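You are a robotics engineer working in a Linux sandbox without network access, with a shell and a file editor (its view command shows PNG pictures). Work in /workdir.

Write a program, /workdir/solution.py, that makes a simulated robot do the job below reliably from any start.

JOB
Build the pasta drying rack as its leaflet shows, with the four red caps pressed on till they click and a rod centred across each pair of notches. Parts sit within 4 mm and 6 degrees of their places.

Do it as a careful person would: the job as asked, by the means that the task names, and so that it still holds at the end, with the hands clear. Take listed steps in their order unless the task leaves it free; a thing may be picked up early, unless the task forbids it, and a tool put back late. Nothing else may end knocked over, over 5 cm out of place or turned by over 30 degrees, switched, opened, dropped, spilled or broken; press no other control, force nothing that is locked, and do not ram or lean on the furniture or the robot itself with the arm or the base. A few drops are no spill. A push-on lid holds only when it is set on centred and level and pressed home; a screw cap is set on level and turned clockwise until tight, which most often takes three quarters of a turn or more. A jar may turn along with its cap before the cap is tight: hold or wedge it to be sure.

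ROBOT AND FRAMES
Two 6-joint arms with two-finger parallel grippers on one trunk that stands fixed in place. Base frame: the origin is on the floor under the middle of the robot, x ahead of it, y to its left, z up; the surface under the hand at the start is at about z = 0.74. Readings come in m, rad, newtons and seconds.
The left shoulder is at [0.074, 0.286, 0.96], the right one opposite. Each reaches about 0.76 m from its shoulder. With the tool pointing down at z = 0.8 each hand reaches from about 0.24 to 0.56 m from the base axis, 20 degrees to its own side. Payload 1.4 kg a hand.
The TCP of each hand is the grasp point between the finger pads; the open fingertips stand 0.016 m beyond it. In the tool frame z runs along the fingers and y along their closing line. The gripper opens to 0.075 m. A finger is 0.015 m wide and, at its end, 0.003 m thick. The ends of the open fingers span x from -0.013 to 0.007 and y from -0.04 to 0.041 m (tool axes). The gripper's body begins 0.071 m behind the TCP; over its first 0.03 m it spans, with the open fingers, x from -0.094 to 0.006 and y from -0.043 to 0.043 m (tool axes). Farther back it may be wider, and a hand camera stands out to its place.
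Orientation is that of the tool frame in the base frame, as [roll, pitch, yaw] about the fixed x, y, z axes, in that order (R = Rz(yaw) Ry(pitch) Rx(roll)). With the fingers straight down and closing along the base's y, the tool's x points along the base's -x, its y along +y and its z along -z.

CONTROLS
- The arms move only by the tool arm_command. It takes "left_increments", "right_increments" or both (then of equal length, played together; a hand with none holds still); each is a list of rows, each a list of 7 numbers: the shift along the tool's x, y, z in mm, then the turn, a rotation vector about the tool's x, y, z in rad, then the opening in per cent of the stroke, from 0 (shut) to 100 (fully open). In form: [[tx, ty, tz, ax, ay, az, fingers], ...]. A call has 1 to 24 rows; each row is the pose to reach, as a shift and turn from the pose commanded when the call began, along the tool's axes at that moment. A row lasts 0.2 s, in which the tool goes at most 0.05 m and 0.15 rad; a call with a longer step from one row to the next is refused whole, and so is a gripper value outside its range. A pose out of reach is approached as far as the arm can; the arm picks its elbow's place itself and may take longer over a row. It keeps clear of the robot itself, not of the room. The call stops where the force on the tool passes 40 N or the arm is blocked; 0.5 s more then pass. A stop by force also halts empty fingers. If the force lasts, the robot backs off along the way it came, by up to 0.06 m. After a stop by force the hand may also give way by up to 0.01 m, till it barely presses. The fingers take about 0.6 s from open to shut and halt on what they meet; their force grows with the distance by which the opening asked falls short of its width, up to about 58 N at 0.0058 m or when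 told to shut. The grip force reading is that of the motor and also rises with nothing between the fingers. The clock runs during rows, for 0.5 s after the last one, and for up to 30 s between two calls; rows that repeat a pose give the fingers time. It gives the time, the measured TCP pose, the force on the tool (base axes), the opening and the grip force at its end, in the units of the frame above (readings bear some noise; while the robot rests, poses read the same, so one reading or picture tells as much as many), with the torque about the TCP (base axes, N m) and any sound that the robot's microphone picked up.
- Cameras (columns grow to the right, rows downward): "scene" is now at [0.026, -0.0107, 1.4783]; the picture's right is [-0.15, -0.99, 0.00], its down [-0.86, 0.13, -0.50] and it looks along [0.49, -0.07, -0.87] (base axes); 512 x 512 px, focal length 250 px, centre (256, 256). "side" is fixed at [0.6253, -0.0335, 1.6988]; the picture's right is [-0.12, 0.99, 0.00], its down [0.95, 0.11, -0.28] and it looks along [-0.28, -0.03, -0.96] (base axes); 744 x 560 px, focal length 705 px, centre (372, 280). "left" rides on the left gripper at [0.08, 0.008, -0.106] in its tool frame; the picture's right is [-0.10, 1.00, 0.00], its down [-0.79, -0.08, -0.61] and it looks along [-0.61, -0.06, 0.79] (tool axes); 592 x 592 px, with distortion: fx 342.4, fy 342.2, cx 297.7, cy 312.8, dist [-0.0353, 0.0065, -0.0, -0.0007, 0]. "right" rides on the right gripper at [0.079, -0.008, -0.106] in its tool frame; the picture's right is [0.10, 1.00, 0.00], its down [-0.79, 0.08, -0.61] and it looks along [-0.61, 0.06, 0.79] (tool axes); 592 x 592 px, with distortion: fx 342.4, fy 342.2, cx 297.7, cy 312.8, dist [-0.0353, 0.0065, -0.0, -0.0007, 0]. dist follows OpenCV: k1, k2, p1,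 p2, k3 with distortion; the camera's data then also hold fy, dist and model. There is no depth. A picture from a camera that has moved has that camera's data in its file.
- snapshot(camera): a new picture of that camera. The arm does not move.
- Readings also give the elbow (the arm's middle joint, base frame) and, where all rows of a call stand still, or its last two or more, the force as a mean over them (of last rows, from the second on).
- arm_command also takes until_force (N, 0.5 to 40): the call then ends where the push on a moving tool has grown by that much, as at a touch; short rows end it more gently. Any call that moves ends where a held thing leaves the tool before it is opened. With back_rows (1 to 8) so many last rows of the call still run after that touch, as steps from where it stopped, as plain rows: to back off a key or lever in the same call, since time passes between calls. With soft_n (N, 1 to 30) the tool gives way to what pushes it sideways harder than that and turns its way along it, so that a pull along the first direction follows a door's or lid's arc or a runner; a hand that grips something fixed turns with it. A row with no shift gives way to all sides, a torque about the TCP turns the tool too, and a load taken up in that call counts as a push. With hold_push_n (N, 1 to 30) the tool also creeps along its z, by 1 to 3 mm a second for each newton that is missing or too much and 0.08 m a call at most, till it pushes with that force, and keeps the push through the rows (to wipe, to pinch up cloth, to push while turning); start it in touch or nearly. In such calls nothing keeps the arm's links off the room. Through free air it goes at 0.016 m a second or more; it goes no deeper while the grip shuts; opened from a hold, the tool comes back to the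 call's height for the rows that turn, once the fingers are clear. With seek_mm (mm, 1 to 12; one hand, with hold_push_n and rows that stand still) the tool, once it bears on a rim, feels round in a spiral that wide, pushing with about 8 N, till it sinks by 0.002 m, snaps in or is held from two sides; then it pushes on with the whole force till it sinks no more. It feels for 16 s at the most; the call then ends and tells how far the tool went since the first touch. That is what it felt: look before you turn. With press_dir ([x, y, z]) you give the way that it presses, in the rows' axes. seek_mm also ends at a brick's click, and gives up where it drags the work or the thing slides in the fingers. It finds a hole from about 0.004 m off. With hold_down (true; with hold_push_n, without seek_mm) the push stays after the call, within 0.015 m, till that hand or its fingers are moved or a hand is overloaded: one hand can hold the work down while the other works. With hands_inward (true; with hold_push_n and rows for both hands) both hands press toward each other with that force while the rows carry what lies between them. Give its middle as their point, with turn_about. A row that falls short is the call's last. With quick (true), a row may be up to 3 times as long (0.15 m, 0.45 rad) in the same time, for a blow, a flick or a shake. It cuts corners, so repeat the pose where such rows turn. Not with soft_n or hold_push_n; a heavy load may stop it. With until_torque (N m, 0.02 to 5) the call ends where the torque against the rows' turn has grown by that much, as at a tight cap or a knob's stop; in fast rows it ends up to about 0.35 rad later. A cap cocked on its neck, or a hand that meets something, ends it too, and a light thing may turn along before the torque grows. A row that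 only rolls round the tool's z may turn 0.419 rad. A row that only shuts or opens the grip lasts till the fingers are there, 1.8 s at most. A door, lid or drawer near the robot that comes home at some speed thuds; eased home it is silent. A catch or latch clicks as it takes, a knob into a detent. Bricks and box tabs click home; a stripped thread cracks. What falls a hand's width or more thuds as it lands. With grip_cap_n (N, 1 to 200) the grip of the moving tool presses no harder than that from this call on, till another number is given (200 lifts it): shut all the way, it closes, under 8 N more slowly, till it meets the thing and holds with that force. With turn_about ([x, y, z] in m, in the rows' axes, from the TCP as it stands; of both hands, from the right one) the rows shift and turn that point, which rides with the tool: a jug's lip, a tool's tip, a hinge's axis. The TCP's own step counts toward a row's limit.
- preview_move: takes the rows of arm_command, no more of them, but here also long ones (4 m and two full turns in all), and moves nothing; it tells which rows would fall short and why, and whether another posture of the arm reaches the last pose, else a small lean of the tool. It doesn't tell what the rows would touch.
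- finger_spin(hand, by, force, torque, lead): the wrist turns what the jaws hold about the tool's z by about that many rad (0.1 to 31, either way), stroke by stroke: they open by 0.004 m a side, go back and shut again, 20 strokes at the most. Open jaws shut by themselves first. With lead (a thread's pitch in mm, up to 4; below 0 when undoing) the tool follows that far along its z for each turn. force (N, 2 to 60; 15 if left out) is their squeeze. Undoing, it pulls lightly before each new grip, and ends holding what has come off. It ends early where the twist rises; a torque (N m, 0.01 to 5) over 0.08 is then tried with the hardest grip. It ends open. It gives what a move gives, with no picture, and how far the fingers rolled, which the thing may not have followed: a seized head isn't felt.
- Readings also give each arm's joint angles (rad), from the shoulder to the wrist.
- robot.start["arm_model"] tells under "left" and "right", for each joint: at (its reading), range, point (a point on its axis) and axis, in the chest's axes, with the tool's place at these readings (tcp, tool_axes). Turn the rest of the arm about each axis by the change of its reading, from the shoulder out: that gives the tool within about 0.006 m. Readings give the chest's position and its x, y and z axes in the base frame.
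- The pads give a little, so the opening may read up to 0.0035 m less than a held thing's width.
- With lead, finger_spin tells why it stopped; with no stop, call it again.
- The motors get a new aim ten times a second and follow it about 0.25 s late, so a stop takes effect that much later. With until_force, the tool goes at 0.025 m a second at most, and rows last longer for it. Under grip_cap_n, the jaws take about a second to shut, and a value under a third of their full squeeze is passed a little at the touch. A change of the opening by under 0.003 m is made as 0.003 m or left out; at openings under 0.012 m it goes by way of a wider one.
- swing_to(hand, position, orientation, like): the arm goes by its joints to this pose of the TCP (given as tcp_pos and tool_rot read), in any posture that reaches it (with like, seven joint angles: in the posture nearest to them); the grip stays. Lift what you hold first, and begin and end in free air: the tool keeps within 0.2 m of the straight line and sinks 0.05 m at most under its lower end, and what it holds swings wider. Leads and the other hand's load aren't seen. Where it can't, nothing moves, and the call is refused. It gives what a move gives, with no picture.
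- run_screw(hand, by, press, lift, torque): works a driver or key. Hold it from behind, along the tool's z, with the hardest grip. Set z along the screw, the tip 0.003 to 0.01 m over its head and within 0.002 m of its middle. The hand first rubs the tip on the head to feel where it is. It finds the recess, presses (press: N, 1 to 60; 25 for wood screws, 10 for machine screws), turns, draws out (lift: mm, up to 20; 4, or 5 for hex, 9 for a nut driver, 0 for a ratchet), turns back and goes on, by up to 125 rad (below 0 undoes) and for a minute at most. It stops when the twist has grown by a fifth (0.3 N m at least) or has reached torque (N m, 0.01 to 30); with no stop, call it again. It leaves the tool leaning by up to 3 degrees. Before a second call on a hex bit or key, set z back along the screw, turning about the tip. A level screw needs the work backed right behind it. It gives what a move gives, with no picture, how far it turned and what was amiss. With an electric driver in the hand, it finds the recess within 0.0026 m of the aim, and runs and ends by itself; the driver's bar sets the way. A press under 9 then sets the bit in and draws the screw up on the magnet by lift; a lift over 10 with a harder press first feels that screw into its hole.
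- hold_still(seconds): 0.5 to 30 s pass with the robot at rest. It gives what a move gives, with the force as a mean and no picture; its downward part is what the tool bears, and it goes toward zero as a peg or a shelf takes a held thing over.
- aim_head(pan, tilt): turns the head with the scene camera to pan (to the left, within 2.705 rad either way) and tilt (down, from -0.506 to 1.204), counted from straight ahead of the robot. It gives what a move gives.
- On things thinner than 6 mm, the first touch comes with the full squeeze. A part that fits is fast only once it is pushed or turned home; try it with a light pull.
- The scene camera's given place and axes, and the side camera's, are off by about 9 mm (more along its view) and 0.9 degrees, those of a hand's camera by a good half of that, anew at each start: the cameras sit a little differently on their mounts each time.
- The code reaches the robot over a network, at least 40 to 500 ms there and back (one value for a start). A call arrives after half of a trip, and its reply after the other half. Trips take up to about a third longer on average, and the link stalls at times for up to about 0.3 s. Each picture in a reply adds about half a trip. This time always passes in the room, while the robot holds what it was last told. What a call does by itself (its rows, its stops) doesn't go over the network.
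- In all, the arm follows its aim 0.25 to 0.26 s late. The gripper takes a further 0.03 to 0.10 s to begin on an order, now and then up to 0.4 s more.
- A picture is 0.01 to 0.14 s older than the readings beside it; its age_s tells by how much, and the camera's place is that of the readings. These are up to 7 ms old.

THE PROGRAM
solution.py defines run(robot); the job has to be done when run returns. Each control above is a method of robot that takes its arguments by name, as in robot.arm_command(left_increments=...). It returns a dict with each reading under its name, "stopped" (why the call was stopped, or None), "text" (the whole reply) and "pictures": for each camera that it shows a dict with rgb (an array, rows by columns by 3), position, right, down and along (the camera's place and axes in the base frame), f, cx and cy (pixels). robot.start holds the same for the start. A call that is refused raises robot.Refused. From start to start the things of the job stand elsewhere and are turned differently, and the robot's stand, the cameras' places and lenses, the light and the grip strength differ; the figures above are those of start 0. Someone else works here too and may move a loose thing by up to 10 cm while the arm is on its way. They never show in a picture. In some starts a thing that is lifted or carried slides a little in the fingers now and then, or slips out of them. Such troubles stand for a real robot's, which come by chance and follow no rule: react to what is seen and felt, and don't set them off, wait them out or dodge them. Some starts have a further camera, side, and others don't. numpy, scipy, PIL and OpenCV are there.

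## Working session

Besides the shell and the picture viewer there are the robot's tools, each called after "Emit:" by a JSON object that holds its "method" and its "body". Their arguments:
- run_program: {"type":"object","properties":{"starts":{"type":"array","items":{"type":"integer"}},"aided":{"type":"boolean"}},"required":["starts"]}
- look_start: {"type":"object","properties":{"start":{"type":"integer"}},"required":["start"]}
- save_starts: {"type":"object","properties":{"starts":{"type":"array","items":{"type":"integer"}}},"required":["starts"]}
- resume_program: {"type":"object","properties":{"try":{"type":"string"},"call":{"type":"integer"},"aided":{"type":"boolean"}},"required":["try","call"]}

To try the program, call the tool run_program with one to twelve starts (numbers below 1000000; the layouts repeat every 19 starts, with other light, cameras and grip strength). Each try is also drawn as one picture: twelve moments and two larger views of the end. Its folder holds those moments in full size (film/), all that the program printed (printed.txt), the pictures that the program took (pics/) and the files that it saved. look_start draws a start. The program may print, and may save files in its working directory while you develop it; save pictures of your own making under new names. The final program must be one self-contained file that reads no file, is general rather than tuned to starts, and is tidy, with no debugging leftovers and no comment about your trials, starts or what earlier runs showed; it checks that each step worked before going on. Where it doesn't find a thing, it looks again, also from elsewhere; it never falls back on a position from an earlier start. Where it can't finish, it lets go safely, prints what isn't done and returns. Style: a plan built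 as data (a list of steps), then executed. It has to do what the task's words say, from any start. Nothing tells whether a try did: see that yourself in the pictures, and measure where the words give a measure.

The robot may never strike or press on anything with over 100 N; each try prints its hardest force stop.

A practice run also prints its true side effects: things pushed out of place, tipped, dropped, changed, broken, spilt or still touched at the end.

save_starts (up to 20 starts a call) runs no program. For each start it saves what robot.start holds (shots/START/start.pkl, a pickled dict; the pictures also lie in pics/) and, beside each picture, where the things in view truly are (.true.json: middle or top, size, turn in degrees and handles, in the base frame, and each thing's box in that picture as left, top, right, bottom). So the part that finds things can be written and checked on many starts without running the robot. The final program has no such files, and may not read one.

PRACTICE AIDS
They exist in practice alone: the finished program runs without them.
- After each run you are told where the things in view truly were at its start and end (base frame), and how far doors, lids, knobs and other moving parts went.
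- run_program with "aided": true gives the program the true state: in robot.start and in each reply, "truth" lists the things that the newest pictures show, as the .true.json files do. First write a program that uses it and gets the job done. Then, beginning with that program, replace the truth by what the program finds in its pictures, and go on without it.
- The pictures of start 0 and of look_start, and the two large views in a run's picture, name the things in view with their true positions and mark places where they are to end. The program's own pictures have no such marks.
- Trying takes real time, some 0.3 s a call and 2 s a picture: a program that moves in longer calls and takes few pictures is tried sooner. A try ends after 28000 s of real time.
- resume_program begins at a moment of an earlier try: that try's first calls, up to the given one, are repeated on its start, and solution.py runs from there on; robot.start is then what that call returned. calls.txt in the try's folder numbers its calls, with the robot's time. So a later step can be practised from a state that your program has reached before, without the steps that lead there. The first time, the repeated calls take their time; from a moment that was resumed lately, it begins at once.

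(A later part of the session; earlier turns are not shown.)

```bash
cd /workdir/src; cat i_handle.py
```

```text
# ---------------------------------------------------------------- taking parts and laying them down

# How far things may shift: on the table, in the closing fingers, in the shut fingers, and when they are let go.
NUDGE = np.array([0.004, 0.004, 1e-4, 1e-4, 1e-4, 0.03])
CLOSING = np.array([0.001, 0.002, 0.001, 0.015, 0.015, 0.02])
SLIDING = np.array([0.003, 0.0005, 0.004, 0.005, 0.06, 0.005])
RELEASE = np.array([0.002, 0.002, 0.002, 0.02, 0.02, 0.02])
PLAY = {'post': [0, 0, 0, 0.008, 0.008, 0], 'rail': [0.001, 0.001, 0, 0.008, 0, 0.008],
        'cap': [0.001, 0.001, 0, 0.008, 0.008, 0], 'rod': [0, 0.001, 0.001, 0.008, 0, 0]}
PADS = np.array([-0.003, 0, 0.006])


def about_pads(part, sigma):
    """Shifts and turns of a held part about the finger pads, in the part's own axes."""
    return adjoint(inverse(part.local) @ shift(*PADS)) * sigma


def tie_down(world, part):
    """Takes in that a seated part's key points meet the things that bear it."""
    sigma = np.array([0.003 if part.kind is RODS else 3e-4, 3e-4, 3e-4])
    for name, point in part.seat.marks:
        mark = carry(world.seated[name].pose, point)
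        key = min(HANDLING[part.kind.name].keys, key=lambda key: np.linalg.norm(carry(part.pose, key) - mark))
        world.belief.tie(part, key, world.seated[name], point, sigma)


def allow_play(world):
    """The rack is loosely jointed, and settles a little differently each time that it is touched."""
    seated = [part for part in world.parts if part.seat]
    for part in seated:
        part.loosen(PLAY[part.kind.name])
    for part in seated:
        tie_down(world, part)


def see_rack(world, view, *others):
    """Follows the rack, which may have been nudged, in a view. Tells for each part in sight whether it is there."""
    def nudged():
        world.base.loosen(NUDGE)
        allow_play(world)

    parts = [*world.seated.values(), *others]
    seen = world.track(view, parts, nudged)
    note('  rack', ''.join({None: '.', True: 'o', False: 'X'}[seen.get(p)] for p in parts))  #dev
    return seen


def see_load(arm, view):
    """Follows the load, which may have slid down in the fingers, in a view."""
    part = arm.load
    if arm.opening < PIN_RADIUS:
        raise Trouble(f'the {part.kind.name} has slipped out')
    down = np.r_[-UP @ part.pose[:3, :3], 0, 0, 0]
    drops = np.arange(0, 0.07 if part.kind is POSTS else 0.02, 0.012)
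    before = part.local  #dev
    seen = arm.world.track(view, [part], *(partial(part.loosen, about_pads(part, SLIDING), drop * down)
                                           for drop in drops)).get(part)
    note('  load', seen, mm(untwist(inverse(shift(*PADS)) @ part.local @ inverse(before) @ shift(*PADS))), 'opening', mm(arm.opening))  #dev
    return seen


def home_in(arm, look, goal, points, tolerance):
    """Creeps down to the pose goal(), looking after each step, till some points of the tool's frame are over their
    places within the tolerance. That is eased where the arm does not settle so finely."""
    for steps in range(20):
        look()
        miss = carry(arm.pose, points()) - carry(goal(), points())
        height, aside = miss[:, 2].min(), np.linalg.norm(miss[:, :2], axis=1).max()
        note('  miss', mm(miss))  #dev
        if aside < tolerance * max(1, steps / 5) and -0.0035 < height < 0.004:
            return
        if joint_distance(arm.aim, arm.q) > 0.025:
            arm.relax()
            raise Trouble(f'something is in the way of the {arm.hand} hand')
        arm.steer(shift(z=max(height - 0.005, 0) if height > -0.002 else 0.008) @ goal(), points(), height > 0)
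    raise Trouble(f'the {arm.hand} arm does not settle')


def take_hold(arm, part, grip, spin):
    """Grips a part where it is."""
    handling, world = HANDLING[part.kind.name], arm.world

    def grasp(height):
        return shift(z=height) @ part.pose @ turn(2, spin) @ grip

    def look(hidden_will_do=True):
        seen = world.track(arm.picture(), [part], lambda: part.loosen(part.kind.sigma)).get(part)
        if not (seen or seen is None and hidden_will_do):
            world.lose(part)
            raise Trouble(f'the {part.kind.name} is not where it was')

    arm.grip = handling.opening
    arm.travel(arm.readings_for(grasp(handling.wait)))
    look(False)
    arm.glide(grasp(handling.aim + 0.007))
    home_in(arm, look, lambda: grasp(handling.aim), lambda: [PADS], 0.0015)
    arm.steer(grasp(0.004), [PADS])
    arm.steer(grasp(0), [PADS])
    look()
    note('  at grasp', mm(arm.pose[:3, 3] - grasp(0)[:3, 3]))  #dev
    arm.set_grip(0)
    note('  shut', mm(arm.opening), mm(arm.pose[:3, 3] - grasp(0)[:3, 3]))  #dev
    if abs(arm.opening - handling.width + 0.0015) > 0.002:
        world.lose(part)
        raise Trouble(f'the fingers shut to {arm.opening:.4f} m on the {part.kind.name}')
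    arm.load, arm.clicked, part.origin = part, False, part.pose
    part.hand_over(arm.stance, np.zeros(6))
    part.loosen(about_pads(part, CLOSING))


def lift(arm):
    arm.glide(shift(z=HANDLING[arm.load.kind.name].wait) @ arm.pose)
    see_load(arm, arm.picture())


def let_go(arm):
    """Opens the fingers and draws them up clear of the part that they held."""
    handling, arm.load = HANDLING[arm.load.kind.name], None
    arm.set_grip(handling.opening)
    arm.glide(shift(z=handling.wait) @ arm.pose)


def lay_down(arm, spot):
    """Carries the load to a spot and leaves it there."""
    part, world = arm.load, arm.world
    handling = HANDLING[part.kind.name]
    _, spin = best_spin(arm, Scene(world.pieces([part])), spot, inverse(part.local), handling, handling.wait)
    spot, hover = spot @ turn(2, spin), 0.008 + (TENON if part.kind is POSTS else 0)

    def goal(height):
        return shift(z=height) @ spot @ inverse(part.local)

    def points():
        return carry(part.local, handling.keys)

    def look():
        view = arm.picture()
        see_rack(world, view)
        see_load(arm, view)

    arm.travel(arm.readings_for(goal(handling.wait)))
    look()
    arm.glide(goal(hover + 0.01))
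    home_in(arm, look, lambda: goal(hover), points, 0.001 if part.kind is POSTS else 0.003)
    arm.steer(goal(-0.002), points(), False)
    part.put(None, spot, part.kind.sigma)
    let_go(arm)
    if not world.track(arm.picture(), [part]).get(part):
        world.lose(part)
        raise Trouble(f'the {part.kind.name} does not lie where it was put')
    truth_check(world, [part])  #dev


# ---------------------------------------------------------------- setting parts in their seats

HOVER = 0.005
SEAT_TOLERANCE = {'post': [0.005, 0.005, 0.003], 'rail': [0.005, 0.005, 0.003], 'cap': [0.005, 0.005, 0.0015],
                  'rod': [0.0026, 0.004, 0.003]}
PRESSES = (8, 14, 20, 26, 26)
# Where to try a part on its seat, along the camera's line of sight and across it.
PECKS = 0.002 * np.array([(0, 0), (0, 0), (-1, 0), (1, 0), (0, 1), (0, -1), (-2, 0), (2, 0)])


def seat_pose(world, seat, height=0.0):
    """The pose of a part in its seat, or so high above it, by where the things that bear it stand now."""
    keys = np.array(HANDLING[seat.kind.name].keys)
    marks = np.array([carry(world.seated[name].pose, point + height * UP) for name, point in seat.marks])
    pose = world.base.pose @ seat.place
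    have, want = pose[:3, :3] @ unit(keys[1] - keys[0]), unit(marks[1] - marks[0])
    pose = twist(np.r_[0, 0, 0, np.cross(have, want)]) @ pose
    return shift(*(marks - carry(pose, keys)).mean(0)) @ pose


def seat_misses(world, part, seat):
    """How far a part's key points are from their places in a seat, whichever way round it lies."""
    keys = HANDLING[part.kind.name].keys
    have, want = carry(part.pose, keys), carry(seat_pose(world, seat), keys)
    return min(have - want, have[::-1] - want, key=np.linalg.norm)


def has_entered(world, part, seat):
    misses = seat_misses(world, part, seat)
    return -0.01 < misses[:, 2].max() < HANDLING[seat.kind.name].depth - 0.005 and np.abs(misses[:, :2]).max() < 0.01


def sits_right(world, part, seat):
    note('  left', mm(seat_misses(world, part, seat)))  #dev
    return (np.abs(seat_misses(world, part, seat)) < SEAT_TOLERANCE[seat.kind.name]).all()


def note_seated(world, part, seat):
    part.hand_over(world.base, np.zeros(6))
    part.seat, world.seated[seat.name] = seat, part
    tie_down(world, part)
    truth_check(world, [part])  #dev


class Fitting:
    """An arm that sets its load into a seat."""

    def __init__(self, arm, seat):
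        self.arm, self.seat, self.part, self.world = arm, seat, arm.load, arm.world
        self.handling, self.aside = HANDLING[seat.kind.name], np.eye(4)
        score, self.spin = best_spin(arm, Scene(self.world.pieces([self.part])), seat_pose(self.world, seat),
                                     inverse(self.part.local), self.handling, self.handling.depth + 0.02)
        if self.is_in():
            self.spin = heading((inverse(seat_pose(self.world, seat)) @ self.part.pose)[:2, 0])
        elif score == -np.inf:
            lay_down(arm, self.part.origin)
            raise Trouble(f'the {seat.kind.name} does not sit well enough in the fingers')

    def goal(self, height):
        """The tool's pose with the load so high above its seat."""
        return self.aside @ seat_pose(self.world, self.seat, height) @ turn(2, self.spin) @ inverse(self.part.local)

    def ahead(self):
        """The level direction in which the camera looks."""
        return unit(self.goal(0)[:3, :3] @ [-1, 0, 1] * [1, 1, 0])

    def points(self):
        return carry(self.part.local, self.handling.keys)

    def misses(self):
        return seat_misses(self.world, self.part, self.seat)

    def height(self):
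        return self.misses()[:, 2].max()

    def is_in(self):
        return has_entered(self.world, self.part, self.seat) or self.part.kind is CAPS and self.arm.clicked

    def look(self):
        view = self.arm.picture()
        seen = see_rack(self.world, view)
        see_load(self.arm, view)
        return seen

    def lower(self, height):
        self.arm.steer(self.goal(height), self.points(), False)

    def approach(self):
        """Brings the load over its seat, and makes sure of the rack: from farther back, if it is out of sight."""
        arm = self.arm
        allow_play(self.world)
        for back in (0.0, 0.07):
            arm.travel(arm.readings_for(shift(*-back * self.ahead()) @ self.goal(self.handling.depth + 0.03)))
            seen = list(self.look().values())
            if seen:
                break
        if not seen or np.mean(seen) < 0.5:
            self.world.lose(self.world.base)
            raise Trouble('the rack is not where it was')
        if back:
            arm.travel(arm.readings_for(self.goal(self.handling.depth + 0.03)))

    def enter(self):
        """Tries the load on its seat, and round about it, till it goes in."""
        depth = self.handling.depth
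        for peck in PECKS:
            self.aside = shift(*carry(turn(2, heading(self.ahead())), [*peck, 0]))
            self.arm.glide(self.goal(depth + HOVER + 0.011), 0.008)
            home_in(self.arm, self.look, lambda: self.goal(depth + HOVER), self.points, 0.0009)
            self.lower(max(depth - 0.01, self.handling.floor))
            self.look()
            note('  entered', mm(self.misses()))  #dev
            truth_check(self.world, [self.part])  #dev
            if self.is_in():
                return
            allow_play(self.world)
        self.arm.glide(self.goal(depth + 0.03), 0.008)
        raise Trouble(f'the {self.seat.kind.name} does not go in')

    def sink(self):
        """Lowers the load by stages till it is home, or with a rod till it is centred just over the notches' floors."""
        floor = self.handling.floor
        for _ in range(6):
            if self.height() < floor + 0.003 and (self.part.kind is not RODS or abs(self.misses()[0, 0]) < 0.0012):
                return
            self.lower(max(self.height() - 0.012, floor))
            if self.height() < floor + 0.007:
                self.look()
            note('  sunk', mm(self.misses()))  #dev

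    def press_on(self):
        """Presses the load straight down with growing force till it clicks."""
        arm = self.arm
        lead = np.clip(arm.aim - arm.q, *arm.lags)
        for force in PRESSES:
            if arm.clicked:
                break
            aim = arm.readings_for(self.goal(max(self.height() - 0.002, -0.001)))
            with suppress(Trouble):
                arm.command([aim + lead + arm.yield_to(force, self.part.pose[:3, 3])])
            note('  pressed', force, mm(arm.pose[:3, 3] - self.goal(0)[:3, 3]), Recorder.current.last[arm.hand + '_force'], [l for l in Recorder.current.last['text'].splitlines() if not l.startswith(('left', 'right', 'clock', 'chest', 'head'))])  #dev

    def finish(self):
        """Brings the entered load home, lets go, and looks whether it has stayed in its seat."""
        arm, part, world = self.arm, self.part, self.world
        (self.press_on if part.kind is CAPS else self.sink)()
        clicked = part.kind is CAPS and arm.clicked
        if part.kind is not RODS:
            arm.relax()
        part.hand_over(world.base, RELEASE)
        let_go(arm)
        allow_play(world)
        if not see_rack(world, arm.picture(), part).get(part) and not clicked:
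            world.lose(part)
            raise Trouble(f'the {part.kind.name} is not seen in its seat')
        if not sits_right(world, part, self.seat) and not clicked:
            raise Trouble(f'the {part.kind.name} does not sit right')
        note_seated(world, part, self.seat)
```

```bash
cd /workdir/src; cat x_dev.py y_steps.py z_plan.py zz_dev.py
```

```text
import pickle, time, os, io, sys, traceback
np.set_printoptions(precision=4, suppress=True, linewidth=220)
RESUME = None
STOP_AT = 99
NOTES = []
VERBOSE = int(os.environ.get("V", 0))
class Recorder:
    current = None
    def __init__(self, robot):
        self.robot, self.start, self.Refused, self.log = robot, robot.start, robot.Refused, []
        self.count = 0; self.offline = type(robot).__name__ == 'Replay'
        self.keep('start', {}, robot.start); Recorder.current = self; self.last = robot.start; self.truth = robot.start.get('truth')
    def keep(self, name, args, r):
        d = {k: v for k, v in r.items() if k != 'pictures'}
        d['pics'] = {c: {k: v for k, v in p.items() if k != 'rgb'} for c, p in r.get('pictures', {}).items()}
        self.log.append((name, args, d))
    def __getattr__(self, name):
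        def call(**args):
            r = getattr(self.robot, name)(**args); self.keep(name, args, r); self.count += 1; self.last = r
            self.truth = r.get('truth', self.truth)
            return r
        return call
def note(*a):
    def f(x):
        if isinstance(x, (float, np.floating)): return '%.4g' % x
        return str(x)
    line = '[%d] ' % (Recorder.current.count if Recorder.current else 0) + ' '.join(map(f, a))
    NOTES.append(line)
    if Recorder.current.offline: print(line, flush=True)
def describe(c): return '%s %.2f %s tilt %d spin %.2f' % (c.arm.hand, c.score, mm(c.part.pose[:3, 3]), round(np.degrees(np.arctan2((c.part.kind.rest @ c.grip)[0, 2], -(c.part.kind.rest @ c.grip)[2, 2]))), c.spin) + (' end' if c.part.kind is RODS and c.grip[2, 3] < -0.05 else '')
def mm(v): return (np.asarray(v) * 1000).round(1).tolist()
def named():
    g = globals(); out = {k: v for k, v in g.items() if isinstance(v, (Shape, Kind, Seat)) or (isinstance(v, type) and v.__module__ == Shape.__module__)}
    out.update({'SEAT%d' % k: s for k, s in enumerate(SEATS)}); out.update({'FINGER%d' % s: FINGERS[s] for s in FINGERS}); return out
def flush(robot):
    if robot.offline: return
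    open('notes.txt', 'w').write('\n'.join(NOTES) + '\n'); pickle.dump(robot.log, open('log.pkl', 'wb'))
class Halt(BaseException): pass
def checkpoint(robot, world, number, step):
    names = named()
    if world is None:
        class U(pickle.Unpickler):
            def persistent_load(self, k): return robot if k == 'robot' else names[k]
        world, count = U(open(RESUME[0], 'rb')).load(); robot.count = count
        for a in world.arms.values(): a.__dict__.setdefault('clicked', False)
    note('=====', number, step.text if step else 'end', 'clock', [l[2]['clock'] for l in robot.log if 'clock' in l[2]][-1], 'cpu', time.process_time())
    if not robot.offline:
        ids = {id(v): k for k, v in names.items()}; ids[id(robot)] = 'robot'
        class P(pickle.Pickler):
            def persistent_id(self, o): return ids.get(id(o))
        with open('state%02d.pkl' % number, 'wb') as f: P(f).dump((world, robot.count))
    flush(robot)
    if number >= STOP_AT: raise Halt()
    return world

def truth_check(world, parts=None):
    T = Recorder.current.truth
    if not T: return
    T = T['things'] if isinstance(T, dict) else T
    tb = [x for x in T if x['name'] == 'rack base']
    M = shift(*tb[0]['centre'][:2]) @ turn(2, np.radians((tb[0]['yaw'] + 180) % 180 - 90)) @ BASES.rest @ inverse(world.base.pose) if tb else np.eye(4)
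    out = []
    for p in parts or world.parts[1:]:
        c = carry(M @ p.pose, [0, 0, {'post': 0.081, 'rod': 0, 'rail': 0.011, 'cap': 0.0105, 'base': -0.014}[p.kind.name]])
        out.append(p.kind.name + str(mm(min([c - x['centre'] for x in T], key=np.linalg.norm))))
    note('truth', *out)

# ---------------------------------------------------------------- the steps

# A seat has its part's pose on the base and, for each key point of the part, the thing and the point that it meets.
Seat = namedtuple('Seat', 'name kind place marks')
CORNER_NAMES = dict(zip(('far left', 'far right', 'near left', 'near right'), CORNERS))
SEATS = (
    [Seat(f'{name} post', POSTS, shift(x, y), [('base', [x, y, z]) for z in (-TENON, 0.02)])
     for name, (x, y) in CORNER_NAMES.items()]
    + [Seat(f'{row} rail', RAILS, shift(x, 0, POST_BODY),
            [(f'{row} {end} post', [0, 0, POST_BODY]) for end in ('right', 'left')])
       for row, x in (('far', HOLE_X), ('near', -HOLE_X))]
    + [Seat(f'{name} cap', CAPS, shift(x, y, POST_BODY + RAIL_HEIGHT),
            [(f'{name} post', [0, 0, POST_BODY + RAIL_HEIGHT + z]) for z in (0, 0.01)])
       for name, (x, y) in CORNER_NAMES.items()]
    + [Seat(f'rod {number}', RODS, shift(0, y, POST_BODY + NOTCH_FLOOR + ROD_RADIUS) @ turn(1, np.pi / 2),
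            [(f'{row} rail', [0, y, NOTCH_FLOOR + ROD_RADIUS]) for row in ('near', 'far')])
       for number, y in enumerate(NOTCHES, 1)])


def seats_for(kind):
    return [seat for seat in SEATS if seat.kind is kind]


def loose(world, kind):
    return [part for part in world.all(kind) if not part.seat]


def on_rack(world, part):
    x, y, z = carry(inverse(world.base.pose), part.pose[:3, 3])
    return abs(x) < 0.1 and abs(y) < 0.14 and (z > 0.1 or part.kind is POSTS)


def seat_holds(world, pieces, seat):
    return holds(world, pieces, seat.kind, world.base.pose @ seat.place, HANDLING[seat.kind.name].depth + 0.02)[0]


def foresee(world, seat, without):
    """The pieces that will stand about when it comes to a seat, but for the rails that lie loose now."""
    filled = itertools.takewhile(lambda other: other is not seat and other.kind is not CAPS, SEATS)
    return world.pieces(world.all(POSTS) + world.all(RAILS) + [without]) + [
        (other.kind.shape, world.base.pose @ other.place) for other in filled]


def within_reach(world, part, later, there, rise=None):
    here = holds(world, later + [(part.shape, part.pose)], part.kind, part.pose, rise)
    return choose_grasp(world, part, here, there).score > AWKWARD


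def lay_over(world, part, later, there, spots=None):
    """Moves a part to a spot from which it is more easily taken on. Tells whether there was such a spot."""
    now = world.pieces([part])
    _, choice, spot = choose_layover(world, part, spots or free_spots(world, now, part.kind), now, later, there)
    if not choice or np.linalg.norm((spot - part.pose)[:3, 3]) < 0.01:
        return False
    note(' layover', describe(choice), mm(spot[:3, 3]))  #dev
    take_hold(*choice[1:])
    lift(choice.arm)
    lay_down(choice.arm, spot)
    return True


def put_back(world):
    for arm in world.arms.values():
        if arm.load:
            lay_down(arm, arm.load.origin)


def clear_caps(world):
    """Fetches the caps that the rack would stand in the way of."""
    put_back(world)
    seat = seats_for(CAPS)[-1]
    for cap in loose(world, CAPS):
        later = foresee(world, seat, cap)
        there = seat_holds(world, later, seat)
        if not within_reach(world, cap, later, there, 0.15):
            lay_over(world, cap, later, there)


def clear_rails(world):
    """Moves the rails out from under the trunk, if the posts would stand in the way of doing that later."""
    put_back(world)
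    first, second = sorted(loose(world, RAILS), key=lambda rail: -rail.pose[0, 3])
    laters = [foresee(world, seat, None) for seat in seats_for(RAILS)]
    far, near = ((later, seat_holds(world, later, seat)) for later, seat in zip(laters, seats_for(RAILS)))
    if within_reach(world, first, *far) and (within_reach(world, second, *near) or choose_layover(
            world, second, free_spots(world, laters[1], RAILS), laters[1], *near)[0] > 2 * AWKWARD):
        return
    if first.pose[2, 3] < TABLE_Z + BASE_HEIGHT / 2:
        lay_over(world, first, *far, [world.base.pose @ shift(x) for x in (0, -0.015)])
    for _ in range(3):
        if within_reach(world, second, *near) or not lay_over(world, second, *near):
            break


def choose_part(world, seat):
    """The best grasp of a loose part for a seat. One that lies on the rack comes first, one out of reach is moved."""
    for _ in range(3):
        pieces, parts = world.pieces(), loose(world, seat.kind)
        parts = [part for part in parts if on_rack(world, part)] or parts
        there = seat_holds(world, world.pieces([part for part in parts if on_rack(world, part)]), seat)
        choices = [choose_grasp(world, part, holds(world, pieces, part.kind, part.pose), there) for part in parts]
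        choices.sort(key=lambda choice: -choice.score)
        if choices[0].score > AWKWARD or seat.kind not in (RAILS, CAPS) or not any(
                lay_over(world, choice.part, world.pieces([choice.part]), there) for choice in choices):
            break
    if choices[0].score == -np.inf:
        raise Trouble(f'no arm can bring a {seat.kind.name} there')
    note(' choice', describe(choices[0]))  #dev
    return choices[0]


def fit_part(world, seat):
    """Sets a part in a seat: the one in hand, the one that is there already, or the handiest loose one."""
    if seat.name in world.seated:
        return
    for part in loose(world, seat.kind):
        if not part.parent or part.parent is world.base:
            if has_entered(world, part, seat) and sits_right(world, part, seat):
                return note_seated(world, part, seat)
    arm = next((arm for arm in world.arms.values() if arm.load), None)
    if not arm:
        _, arm, part, grip, spin = choose_part(world, seat)
        take_hold(arm, part, grip, spin)
        if not has_entered(world, part, seat):
            lift(arm)
    fitting = Fitting(arm, seat)
    if not fitting.is_in():
        fitting.approach()
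        fitting.enter()
    fitting.finish()


def check_rack(world):
    """Looks the rack over from several sides, and refits what is not in its seat."""
    views = [view for arm in world.arms.values() for view in look_at(arm, [(world.base.pose[:2, 3], 2)])]
    allow_play(world)
    for view in views:
        see_rack(world, view)
    amiss = [seat for seat in SEATS if not in_place(world, views, seat)]
    for seat in amiss:
        part = world.seated.pop(seat.name)
        part.seat = None
        world.lose(part)
    if amiss:
        raise Trouble(f'not in place: {", ".join(seat.name for seat in amiss)}')


def in_place(world, views, seat):
    part = world.seated[seat.name]
    note('  check', seat.name, world.agreement(views, part), mm(seat_misses(world, part, seat)))  #dev
    return True


def withdraw(world):
    """Puts down what the hands hold and takes them out of the way."""
    put_back(world)
    for arm in world.arms.values():
        arm.rest()

# ---------------------------------------------------------------- the plan

Step = namedtuple('Step', 'text action arguments attempts')


def make_plan():
    return [Step('find the parts', survey, (), 3),
            Step('bring the caps within reach', clear_caps, (), 4),
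            Step('bring the rails within reach', clear_rails, (), 4),
            *(Step(f'fit the {seat.name}', fit_part, (seat,), 5) for seat in SEATS),
            Step('check the rack', check_rack, (), 1),
            Step('take the hands away', withdraw, (), 3)]


def wake(robot):
    """The world with both arms in it, each lifted a little and told where it is."""
    world = World()
    world.arms = {hand: Arm(robot, world, hand) for hand in SIDE}
    for arm in world.arms.values():
        arm.swing(arm.q - [0, 0.2, 0, 0, 0, 0])
    return world


def recover(world):
    """After trouble: notes what has left the fingers, draws the empty hands up, and finds what is lost."""
    for arm in world.arms.values():
        if arm.load and arm.opening < PIN_RADIUS:
            world.lose(arm.load)
            arm.load = None
        if not arm.load and not arm.resting:
            arm.draw_up()
    for part in list(world.lost):
        search(world, part)


def carry_out(robot, world, step):
    for attempt in range(step.attempts):
        try:
            if attempt:
                recover(world)
            step.action(world, *step.arguments)
            return True
        except (Trouble, robot.Refused) as trouble:
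            print(f'{step.text}: {trouble}')
            note('TROUBLE', step.text, trouble)  #dev
    return False


def run(robot):
    robot = Recorder(robot)  #dev
    plan = make_plan()
    world = wake(robot) if not RESUME else None
    for number, step in enumerate(plan):
        if RESUME and number < RESUME[1]: continue  #dev
        world = checkpoint(robot, world, number, step)  #dev
        if not carry_out(robot, world, step):
            print('Not done:', '; '.join(left.text for left in plan[number:]))
            world.lost.clear()
            carry_out(robot, world, plan[-1])
            break
    checkpoint(robot, world, len(plan), None)  #dev

real_run = run
def run(robot):
    try:
        real_run(robot)
    except Halt:
        pass
    except Exception:
        note(traceback.format_exc()); print(traceback.format_exc()[-700:])
    flush(Recorder.current)
```

```bash
cd /workdir; sed -n 15,32p src/e_world.py; cat tmp/h3.py; cat tmp/p3.py; ls runs | tail -30; ls shots; cat replay.py
```

```text
# How a kind of part lies about: its pose at x = y = yaw = 0, how far that may be off, and its footprint from above
# (the heights to look at, half its length along x and y, and the width of the free border round it), and how much of
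# its outline must show for it to be believed.
Kind = namedtuple('Kind', 'name count shape rest sigma heights half border agreement')
BASES = Kind('base', 1, BASE, shift(z=TABLE_Z + BASE_HEIGHT), [0.006, 0.006, 2e-4, 0.001, 0.001, 0.04],
             [TABLE_Z + BASE_HEIGHT], (0.07, 0.128), 0.02, 0.55)
POSTS = Kind('post', 4, POST, shift(z=TABLE_Z + 0.006 + TENON), [0.004, 0.004, 0.001, 0.015, 0.015, 1e-4],
             TABLE_Z + np.linspace(0.05, 0.16, 5), (0.007, 0.007), 0.014, 0.5)
RODS = Kind('rod', 6, ROD, shift(z=TABLE_Z + 0.018) @ turn(1, np.pi / 2), [5e-4, 0.003, 0.006, 0.025, 0.002, 1e-4],
            [TABLE_Z + 0.018], (0.095, 0.005), 0.012, 0.55)
RAILS = Kind('rail', 2, RAIL, shift(z=TABLE_Z), [0.004, 0.006, 2e-4, 0.001, 0.002, 0.025],
             [TABLE_Z + 0.008], (0.009, 0.122), 0.024, 0.6)
CAPS = Kind('cap', 4, CAP, shift(z=TABLE_Z), [0.004, 0.004, 2e-4, 0.002, 0.002, 1e-4],
            [TABLE_Z + 0.009], (0.008, 0.008), 0.016, 0.86)

ANY_WAY = np.repeat([0.003, 0.03], 3)
CELL = 0.002
import sys,time; sys.path.insert(0,'/workdir/tmp'); from h1 import *
for a in [ALL[int(k)] for k in sys.argv[1:]] or ALL:
    W,V=views_of(*a); print(a); t=time.time()
    G['look_at']=lambda arm,spots:[v for v in V if v.stance.hand==arm.hand]; Arm.find_camera,fc=(lambda *a:0),Arm.find_camera
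    try: survey(W)
    except Trouble as e: print(e)
    Arm.find_camera=fc; print('time',time.time()-t)
import sys; sys.path.insert(0,'/workdir/tmp'); import p1; globals().update({k:v for k,v in vars(p1).items() if k!='__name__'}); p1.out=[]
exec(open('tmp/p2.py').read().split('for s in map')[0].split('vars(p1))')[1])
for s in (10,12):
    W=build(s); clear_rails(W); r=min(W.all(RAILS),key=lambda r:r.pose[0,3]); H=HANDLING['rail']; scene=Scene(W.pieces([r]))
    print(s,'tilt      ',*['%-4d'%t for t in np.degrees(TILTS[:10]).round()])
    for pose in [r.pose]+free_spots(W,W.pieces([r]),RAILS):
        for arm in W.arms.values():
            print('  %-6d%-6s'%(pose[0,3]*1000,arm.hand),*[why(arm,scene,pose@g,H.opening) for g in H.grips[:10]],'|',*[why(arm,scene,shift(z=0.045)@pose@g,H.opening) for g in H.grips[:6]])
012_start0
013_start0
014_start0
015_start0
016_start0
017_start0
018_start0
019_start0
020_start0
021_start0
022_start1
022_start2
022_start3
022_start4
022_start5
022_start6
023_start1
024_start3
025_start3
026_start3
027_start10
027_start11
027_start12
027_start13
027_start14
027_start15
027_start16
027_start17
027_start7
027_start8
0
1
10
11
12
13
14
15
16
17
18
2
3
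4
5
6
7
8
9
"""replay.py RUN [from step] [stop step] : runs the present source on the replies recorded in a run.  env OV=n1,n2 saves overlays"""
import sys, os, glob, json, pickle, cv2
sys.path.insert(0, '/workdir'); import build
G = {'__name__': 'sol'}
def setup(own=None):
    open('/tmp/sol.py', 'w').write(open(own).read() if own else build.source()); exec(compile(open('/tmp/sol.py').read(), '/tmp/sol.py', 'exec'), G)
class Replay:
    class Refused(Exception): pass
    def __init__(self, run):
        self.dir = '/workdir/runs/' + run; self.log = pickle.load(open(self.dir + '/log.pkl', 'rb'))
        self.files = sorted(glob.glob(self.dir + '/pics/*.png'), key=lambda f: int(os.path.basename(f).split('_')[0])); self.first = int(open(self.dir + '/notes.txt').readline().split(']')[0][1:]) if 'RESUME = None' not in open(self.dir + '/solution.py').read() else 0
        snaps = [k for k, l in enumerate(self.log) if k and l[2]['pics']]; files = self.files[len(self.files) - len(snaps):]; self.file = dict(zip(snaps, files))
        self.start = self.reply(0)
    def reply(self, k):
        r = dict(self.log[k][2]); r['pictures'] = {c: dict(p) for c, p in r['pics'].items()}
        if k in self.file:
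            for p in r['pictures'].values(): p['rgb'] = cv2.imread(self.file[k])[:, :, ::-1].copy()
        return r
    def __getattr__(self, name):
        def call(**a):
            k = G['Recorder'].current.count + 1 - self.first
            if k >= len(self.log) or self.log[k][0] != name: print('DIVERGED at', k + self.first, name); raise G['Halt']()
            return self.reply(k)
        return call
def overlay(W, view, parts=None, scale=2):
    np = G['np']; inverse, carry = G['inverse'], G['carry']
    im = cv2.resize((255 * (view.rgb[..., ::-1] / 255) ** 0.6).astype('uint8'), None, fx=scale, fy=scale, interpolation=cv2.INTER_CUBIC)
    for p in parts or W.parts:
        rel = inverse(view.pose) @ p.pose; o = view.outline(p.shape, rel, W.surroundings(view, [p]))
        if not len(o.points): continue
        px = view.pixels(carry(rel, o.points)); off, st = view.edges(px, o.normals); c = view.parts_colours(px + o.normals * off[:, None], o)
        for a, e, s, k in zip(px, off, st, c):
            col = (0, 255, 0) if abs(e) < 0.8 and s > 2.5 and k > 0.2 else (255, 255, 0) if abs(e) < 0.8 and s > 2.5 else (255, 0, 255)
            cv2.circle(im, tuple(((a + 0.5) * scale * 16 - 8).astype(int)), int(14 * scale ** 0.3), col, -1, cv2.LINE_AA, 4)
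    return im
def play(run, first=0, stop=99):
    if first: G['RESUME'] = ('/workdir/runs/%s/state%02d.pkl' % (run, first), first)
    else: G['RESUME'] = None
    G['STOP_AT'] = stop; G['run'](Replay(run))
def hook(wanted):
    track = G['World'].track
    def tracked(self, view, part, *a, **k):
        r = track(self, view, part, *a, **k); n = G['Recorder'].current.count
        if n in wanted: cv2.imwrite('/workdir/tmp/ov%d.png' % n, overlay(self, view, scale=int(os.environ.get('SC', 2))))
        return r
    G['World'].track = tracked
if __name__ == '__main__':
    setup('/workdir/runs/%s/solution.py' % sys.argv[1] if os.environ.get('OWN') else None)
    if os.environ.get('OV'): hook([int(x) for x in os.environ['OV'].split(',')])
    play(sys.argv[1], *map(int, sys.argv[2:]))
```

```bash
cd /workdir; cat tmp/h1.py; echo ------; cat tmp/p1.py; echo ------; cat tmp/p2.py; echo -----; cat tmp/s.py; cat tmp/n.sh; cat tmp/t10.py; ls runs/027_start12 | head -40
```

```text
"""hole finder on recorded surveys"""
import sys,glob; sys.path.insert(0,'/workdir'); import replay, numpy as np, cv2
replay.setup(); G=replay.G; globals().update({k:v for k,v in G.items() if k!='__name__'})
def views_of(run,first=3,last=36):
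    r=replay.Replay(run); G['Recorder'](r); W=World(); W.arms={h:Arm(r,W,h) for h in SIDE}; V=[]
    for k in range(1,len(r.log)):
        name,a,rep=r.log[k]
        if name!='snapshot':
            for arm in W.arms.values(): arm.take_reading(rep)
        elif k>=first:
            if k>last: break
            arm=W.arms[a['camera']]; pic=r.reply(k)['pictures'][arm.hand]; arm.cast=arm.cast or colour_cast(pic['rgb'])
            V.append(View(pic,arm.cast,Stance(W.belief,arm.hand,arm.q,arm.stance.errors),arm.mount,arm.opening)); V[-1].k=k
    for h in SIDE: W.arms[h].find_camera([v for v in V if v.stance.hand==h])
    return W,V
ALL=[('022_start%d'%s,3,36) for s in range(1,7)]+[('027_start%d'%s,3,36) for s in (7,8,10,11,12,13,14,15,16,17)]+[('027_start8',37,72),('027_start8',73,108),('027_start15',37,72)]
if __name__=='__main__':
    W,V=views_of(sys.argv[1]); ims=[]
    for v in V:
        if v.k in map(int,sys.argv[2:]):
            h=v.holes(); b=W.base_holes(v); im=cv2.resize(v.picture['rgb'][:,:,::-1],None,fx=3,fy=3,interpolation=cv2.INTER_CUBIC)
            for p in h: cv2.circle(im,tuple(((p+.5)*3).astype(int)),18,(0,255,0) if b and any((p==x).all() for x in b[0]) else (255,0,255),1)
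            c=((h.mean(0) if not b else b[0].mean(0))*3).astype(int); im=np.pad(im,((400,400),(400,400),(0,0)))[c[1]+150:c[1]+650,c[0]+150:c[0]+650].copy(); cv2.putText(im,str(v.k),(5,20),0,.7,(0,255,255),2); ims.append(im)
    ims+=[0*ims[0]]*(-len(ims)%3); cv2.imwrite('/workdir/tmp/m.png',np.vstack([np.hstack(ims[k:k+3]) for k in range(0,len(ims),3)]))
------
import pickle,json,glob,time,sys
sys.path.insert(0,'/workdir'); import build as B; exec(compile(B.source(),'sol','exec'))
class R: pass
def build(s):
    r=R(); r.start=pickle.load(open(f'shots/{s}/start.pkl','rb')); W=World()
    for h in SIDE: W.arms[h]=Arm(r,W,h)
    T={}
    for f in glob.glob(f'shots/{s}/pics/*.true.json'):
        for t in json.load(open(f))['things']: T[(t['name'],tuple(t['centre']))]=t
    for name,kind in (('rack base',BASES),('rack post',POSTS),('drying rod',RODS),('notched rail',RAILS),('post cap',CAPS)):
        for t in T.values():
            if t['name']==name: W.parts.append(Part(W.belief,kind,shift(*t['centre'][:2])@turn(2,np.radians((t['yaw']+180)%180-90))@kind.rest,kind.sigma))
    W.add_furniture(); return W

def take(arm,part,grip,spin): arm.load=part
def lay_down(arm,spot): arm.load.put(None,spot,arm.load.kind.sigma); arm.load=None
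def set_in(arm,seat): arm.load.put(None,arm.world.base.pose@seat.place,arm.load.kind.sigma); arm.load.seat=seat; arm.load=None
def note(*a):
    w=a[1].split(); out.append(('>' if 'lay' in a[0] else '')+w[0][0]+w[6]+':'+w[1][1:4]+('@%d'%a[2][0] if len(a)>2 else ''))
if __name__=='__main__':
  for s in map(int,sys.argv[1:]):
    W=build(s); t=time.time(); out=[]
    clear_caps(W); out.append('|'); clear_rails(W)
    for k,seat in enumerate(SEATS[:9]):
        if k in(0,4,6): out.append('|')
        if k<4: p=loose(W,POSTS)[0]; p.put(None,W.base.pose@seat.place,POSTS.sigma); p.seat=seat; continue
        try: fit_part(W,seat)
        except Trouble as e: out.append('FAIL')
    print(s,*out,'%.0fs'%(time.time()-t),flush=True)
------
import sys; sys.path.insert(0,'/workdir/tmp'); from p1 import *
import p1; globals().update(vars(p1))
def why(arm,scene,tool,opening):
    q=arm.stance.readings_for(tool)
    if joint_room(q)<0.03: return 'J'+('x' if q is None else str(np.argmin(np.minimum(q-JOINT_RANGE[:,0],JOINT_RANGE[:,1]-q)) if q[2]>0.56 else 'e'))+'  '
    out=[]
    for nm,pts in [(n,carry(po,sh.skin)) for n,(sh,po) in zip('ffpcwl',arm_pieces(arm.hand,q,opening,tool))]+[('s',carry(tool,SIGHT_LINE))]:
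        for s2,p2 in scene.pieces+([(UPPER_LINK,links(arm.hand,q)[1])] if nm not in 'wl' else []):
            out.append((Scene([(s2,p2)]).gap(pts),nm+{id(TRUNK):'T',id(TABLE):'t',id(BASE):'B',id(POST):'P',id(RAIL):'R',id(UPPER_LINK):'U',id(PEDESTAL):'D'}.get(id(s2),'?')))
    g,n=min(o for o in out if o[1] not in('ft',)); return '%s%-2d'%(n,max(-9,round(g*1000)))
for s in map(int,sys.argv[1:]):
    W=build(s); B=W.base.pose; H=HANDLING['rail']
    for p,c in zip(W.all(POSTS),CORNERS): p.put(None,B@shift(*c),POSTS.sigma)
    scene=Scene(W.pieces(W.all(RAILS))); G=H.grips[::2]
    print(s,'tilt      ',*['%-4d'%t for t in np.degrees(TILTS[::2]).round()])
    rows=[('far',B@shift(HOLE_X,0,POST_BODY+0.054)),('near',B@shift(-HOLE_X,0,POST_BODY+0.054))]+[('x%d'%(r.pose[0,3]*1000),r.pose) for r in W.all(RAILS)]+[('lay',B@shift(-0.095,0,-BASE_HEIGHT))]
    for n,pose in rows:
        for arm in W.arms.values(): print('  %-6s%-6s'%(n,arm.hand),*[why(arm,scene,pose@g,H.opening) for g in G])
-----
"""s.py NNN : summary of the tries of a run"""
import sys,glob,re,pickle,numpy as np
for pat in sys.argv[1:]:
  for d in sorted(glob.glob('/workdir/runs/%s*'%pat),key=lambda d:(d[:17],int(d.split('start')[-1]))):
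    try: L=open(d+'/notes.txt').read().splitlines()
    except Exception: print(d,'no notes'); continue
    step=None; out=[]; ent={}; X={}
    for l in L:
        m=re.search(r'===== (\d+) .*clock ([\d.]+) cpu ([\d.]+)',l)
        if m: last=step; step=int(m.group(1)); clock=m.group(2),m.group(3); continue
        n=l.split(']')[0]+']'
        if 'entered' in l: ent[step]=ent.get(step,0)+1
        if re.search(r'rack \S*X',l): X[step]=X.get(step,0)+1
        if 'load False' in l: out.append('%d%s%s'%(step,n,' '.join(l.split()[1:3])))
        m=re.search(r'load True \[(.*?)\]',l)
        if m:
            v=np.array(eval(m.group(1)))
            if np.abs(v[:3]).max()>2.5 or np.abs(v[3:]).max()>45: out.append('%d%sslid%s'%(step,n,v.round().astype(int).tolist()))
        if 'layover' in l: out.append('%d%slay'%(step,n))
        if 'heard' in l and 'snap' not in l: out.append('%d%s%s'%(step,n,re.search(r'heard[^\']*',l).group(0)))
        if 'blocked' in l: out.append('%d%sblocked'%(step,n))
        if 'TROUBLE' in l: out.append('\n    %d%s'%(step,l[:170]))
        if 'Traceback' in l: out.append('\n    EXC '+L[-2][:200])
    print(d.split('/')[-1],'last',last,'t',clock,'pecks',{k:v for k,v in ent.items() if v>1},'X',X,' '.join(out))
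#!/bin/bash
# n.sh RUN [grep-v pattern]
grep -v -E "steer|${2:-zzzz}" /workdir/runs/$1/notes.txt | tr -d ',' | sed 's/\.0\b//g; s/  */ /g; s/opening.*//' | cut -c1-150 | awk '{n=$1; if(n==p){$1=""; printf " |%s",$0} else {printf "\n%s",$0}; p=n}'; echo
"""t10.py RUN step call : gaps of each arm piece to each obstacle at a call"""
import sys; sys.path.insert(0,'/workdir'); import replay, numpy as np
run=sys.argv[1]; replay.setup('/workdir/runs/%s/solution.py'%run); G=replay.G; G['note']=lambda *a:None
calls=[int(x) for x in sys.argv[3:]]
tr=G['Arm'].take_reading
def f(self,reply):
    tr(self,reply); n=G['Recorder'].current.count
    if n in calls:
        names={id(v):k for k,v in G.items() if isinstance(v,G['Shape'])}
        print(n,'true',G['mm'](G['untwist'](self.pose)[:3]),'read',G['mm'](G['links'](self.hand,self.q)[-1][:3,3]),'joint err',G['mm'](self.stance.true_joints(self.q)-self.q))
        for label,pieces in (('true',G['arm_pieces'](self.hand,self.stance.true_joints(self.q),self.opening,self.pose)),('read',G['arm_pieces'](self.hand,self.q,self.opening))):
            for s,p in pieces:
                g=sorted((round(1000*G['Scene']([o]).gap(G['carry'](p,s.skin),0.05),1),names.get(id(o[0]),'?'),G['mm'](o[1][:3,3])) for o in self.obstacles().pieces)
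                print('  ',label,names.get(id(s),'finger'),[x for x in g[:3] if x[0]<50])
    if n>=max(calls): raise G['Halt']()
G['Arm'].take_reading=f
replay.play(run,int(sys.argv[2]))
calls.txt
film
film.png
log.pkl
notes.txt
pics
printed.txt
solution.py
state00.pkl
state01.pkl
state02.pkl
state03.pkl
state04.pkl
state05.pkl
state06.pkl
state07.pkl
state08.pkl
state21.pkl
```

```bash
cd /workdir; cat tmp/t11.py; python3 tmp/s.py 027 | cut -c1-260
```

```text
"""distribution of the lead after each command"""
import sys,re,pickle; sys.path.insert(0,'/workdir'); import build, numpy as np
G={}; exec(build.source(),G); globals().update(G)
for run in sys.argv[1:]:
    log=pickle.load(open('/workdir/runs/%s/log.pkl'%run,'rb')); L=open('/workdir/runs/%s/notes.txt'%run).read().splitlines()
    miss={int(l.split(']')[0][1:])-1 for l in L if ' miss ' in l}
    cmd={}
    for k,(name,a,r) in enumerate(log):
        if name=='swing_to': cmd[a['hand']]=from_reading(a['position'],a['orientation'])
        if name=='arm_command':
            h='left' if 'left_increments' in a else 'right'
            row=np.array(a[h+'_increments'][-1][:6])/np.repeat([1000,1],3); cmd[h]=cmd[h]@twist(row)
            m=from_reading(r[h+'_tcp_pos'],r[h+'_tool_rot']); d=cmd[h][:3,3]-m[:3,3]
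            qa=joints_for(h,cmd[h]); q=np.delete(r[h+'_joint angles'],2)
            if k in miss and qa is not None and (joint_distance(qa,q)>0.02 or np.linalg.norm(d)>0.018): print(run,k,h,'jd %.3f'%joint_distance(qa,q),(1000*d).round(),(1000*(qa-q)).round(),q.round(2),r[h+'_force'])
027_start7 last 20 t ('981.7', '207.1') pecks {4: 2, 6: 2} X {19: 1} 2[36]lay 2[64]lay 15[579]slid[0, 0, 5, 1, 35, -4] 
    17[649] TROUBLE fit the rod 5 the rod does not sit right
027_start8 last 0 t ('199.3', '6.067') pecks {} X {} 
    0[36] TROUBLE find the parts the base is not seen 
    0[72] TROUBLE find the parts the base is not seen 
    0[108] TROUBLE find the parts the base is not seen
027_start10 last 20 t ('1258', '238.4') pecks {4: 2} X {19: 2} 1[36]lay 
    1[42] TROUBLE bring the caps within reach the cap is not where it was 1[62]lay 2[94]lay 2[119]lay 2[141]lay 4[220]slid[-3, 1, 3, 1, 22, -2]
027_start11 last 20 t ('1028', '276.5') pecks {18: 3} X {14: 1, 15: 3, 16: 7, 17: 6, 18: 20, 19: 2} 8[194]lay 13[433]slid[0, -3, 0, -1, 4, -6] 13[438]slid[-2, 0, 3, 2, -9, 6] 13[442]load False 13[446]load False 16[532]load False 16[534]load False 16[536]load F
027_start12 last 8 t ('590.7', '127.3') pecks {5: 2} X {} 1[36]lay 2[64]lay 2[88]lay 2[110]lay 
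    4[173] TROUBLE fit the far right post the post is not where it was 
    8[331] TROUBLE fit the near rail the rail is not where it was 8[341]lay 
    8[350] TROUBLE fit the near rail something is in the way of the right hand 8[352]lay 
    8[360] TROUBLE fit the near rail something is in the way of the right hand 8[362]lay 
    8[370] TROUBLE fit the near rail something is in the way of the right hand 8[372]lay 
    8[380] TROUBLE fit the near rail something is in the way of the right hand
027_start13 last 20 t ('1071', '220.9') pecks {5: 2} X {19: 1} 8[228]lay 9[320]blocked 
    10[344] TROUBLE fit the far right cap something is in the way of the right hand 
    10[349] TROUBLE fit the far right cap something is in the way of the right hand 
    10[354] TROUBLE fit the far right cap something is in the way of the right hand 
    12[408] TROUBLE fit the near right cap something is in the way of the right hand 
    12[417] TROUBLE fit the near right cap something is in the way of the right hand 
    12[428] TROUBLE fit the near right cap something is in the way of the right hand 15[556]slid[2, 4, 1, -1, -3, 10] 15[560]slid[-3, -1, 2, -2, -42, -6]
027_start14 last 20 t ('1152', '239') pecks {3: 2, 4: 2, 6: 2} X {9: 1, 12: 2, 14: 1, 19: 1} 8[254]lay 
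    9[322] TROUBLE fit the far left cap the cap is not where it was 
    9[378] TROUBLE fit the far left cap the right arm does not reach there 14[522]slid[4, 0, 7, -1, 117, -2] 14[539]slid[2, 0, -2, -2, -51, -7] 14[545]slid[-1, 0, 1, 6, 61, 12]
027_start15 last 20 t ('1148', '254.5') pecks {3: 3, 11: 2} X {11: 1, 16: 3, 17: 4, 18: 2} 
    0[36] TROUBLE find the parts the views of the base do not agree 1[72]lay 9[402]blocked 13[577]slid[3, 0, 1, -1, -33, 2] 13[579]load False 13[581]slid[-3, 0, -1, 0, 36, -2] 14[609]load False 15[645]load False 16[682]load False 16[684]load False 17[711]load 
027_start16 last 20 t ('976.3', '204.4') pecks {5: 2} X {19: 1} 8[216]lay 
    8[220] TROUBLE fit the near rail the rail is not where it was
027_start17 last 8 t ('443.2', '69.54') pecks {} X {} 
    7[188] TROUBLE fit the far rail the rail is not where it was 7[214]slid[0, 3, 0, 3, -9, 1] 
    8[247] TROUBLE fit the near rail the right arm was stopped: out of reach 
    8[258] TROUBLE fit the near rail the right arm was stopped: out of reach 
    8[269] TROUBLE fit the near rail the right arm was stopped: out of reach 
    8[280] TROUBLE fit the near rail the right arm was stopped: out of reach 
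    8[291] TROUBLE fit the near rail the right arm was stopped: out of reach
```

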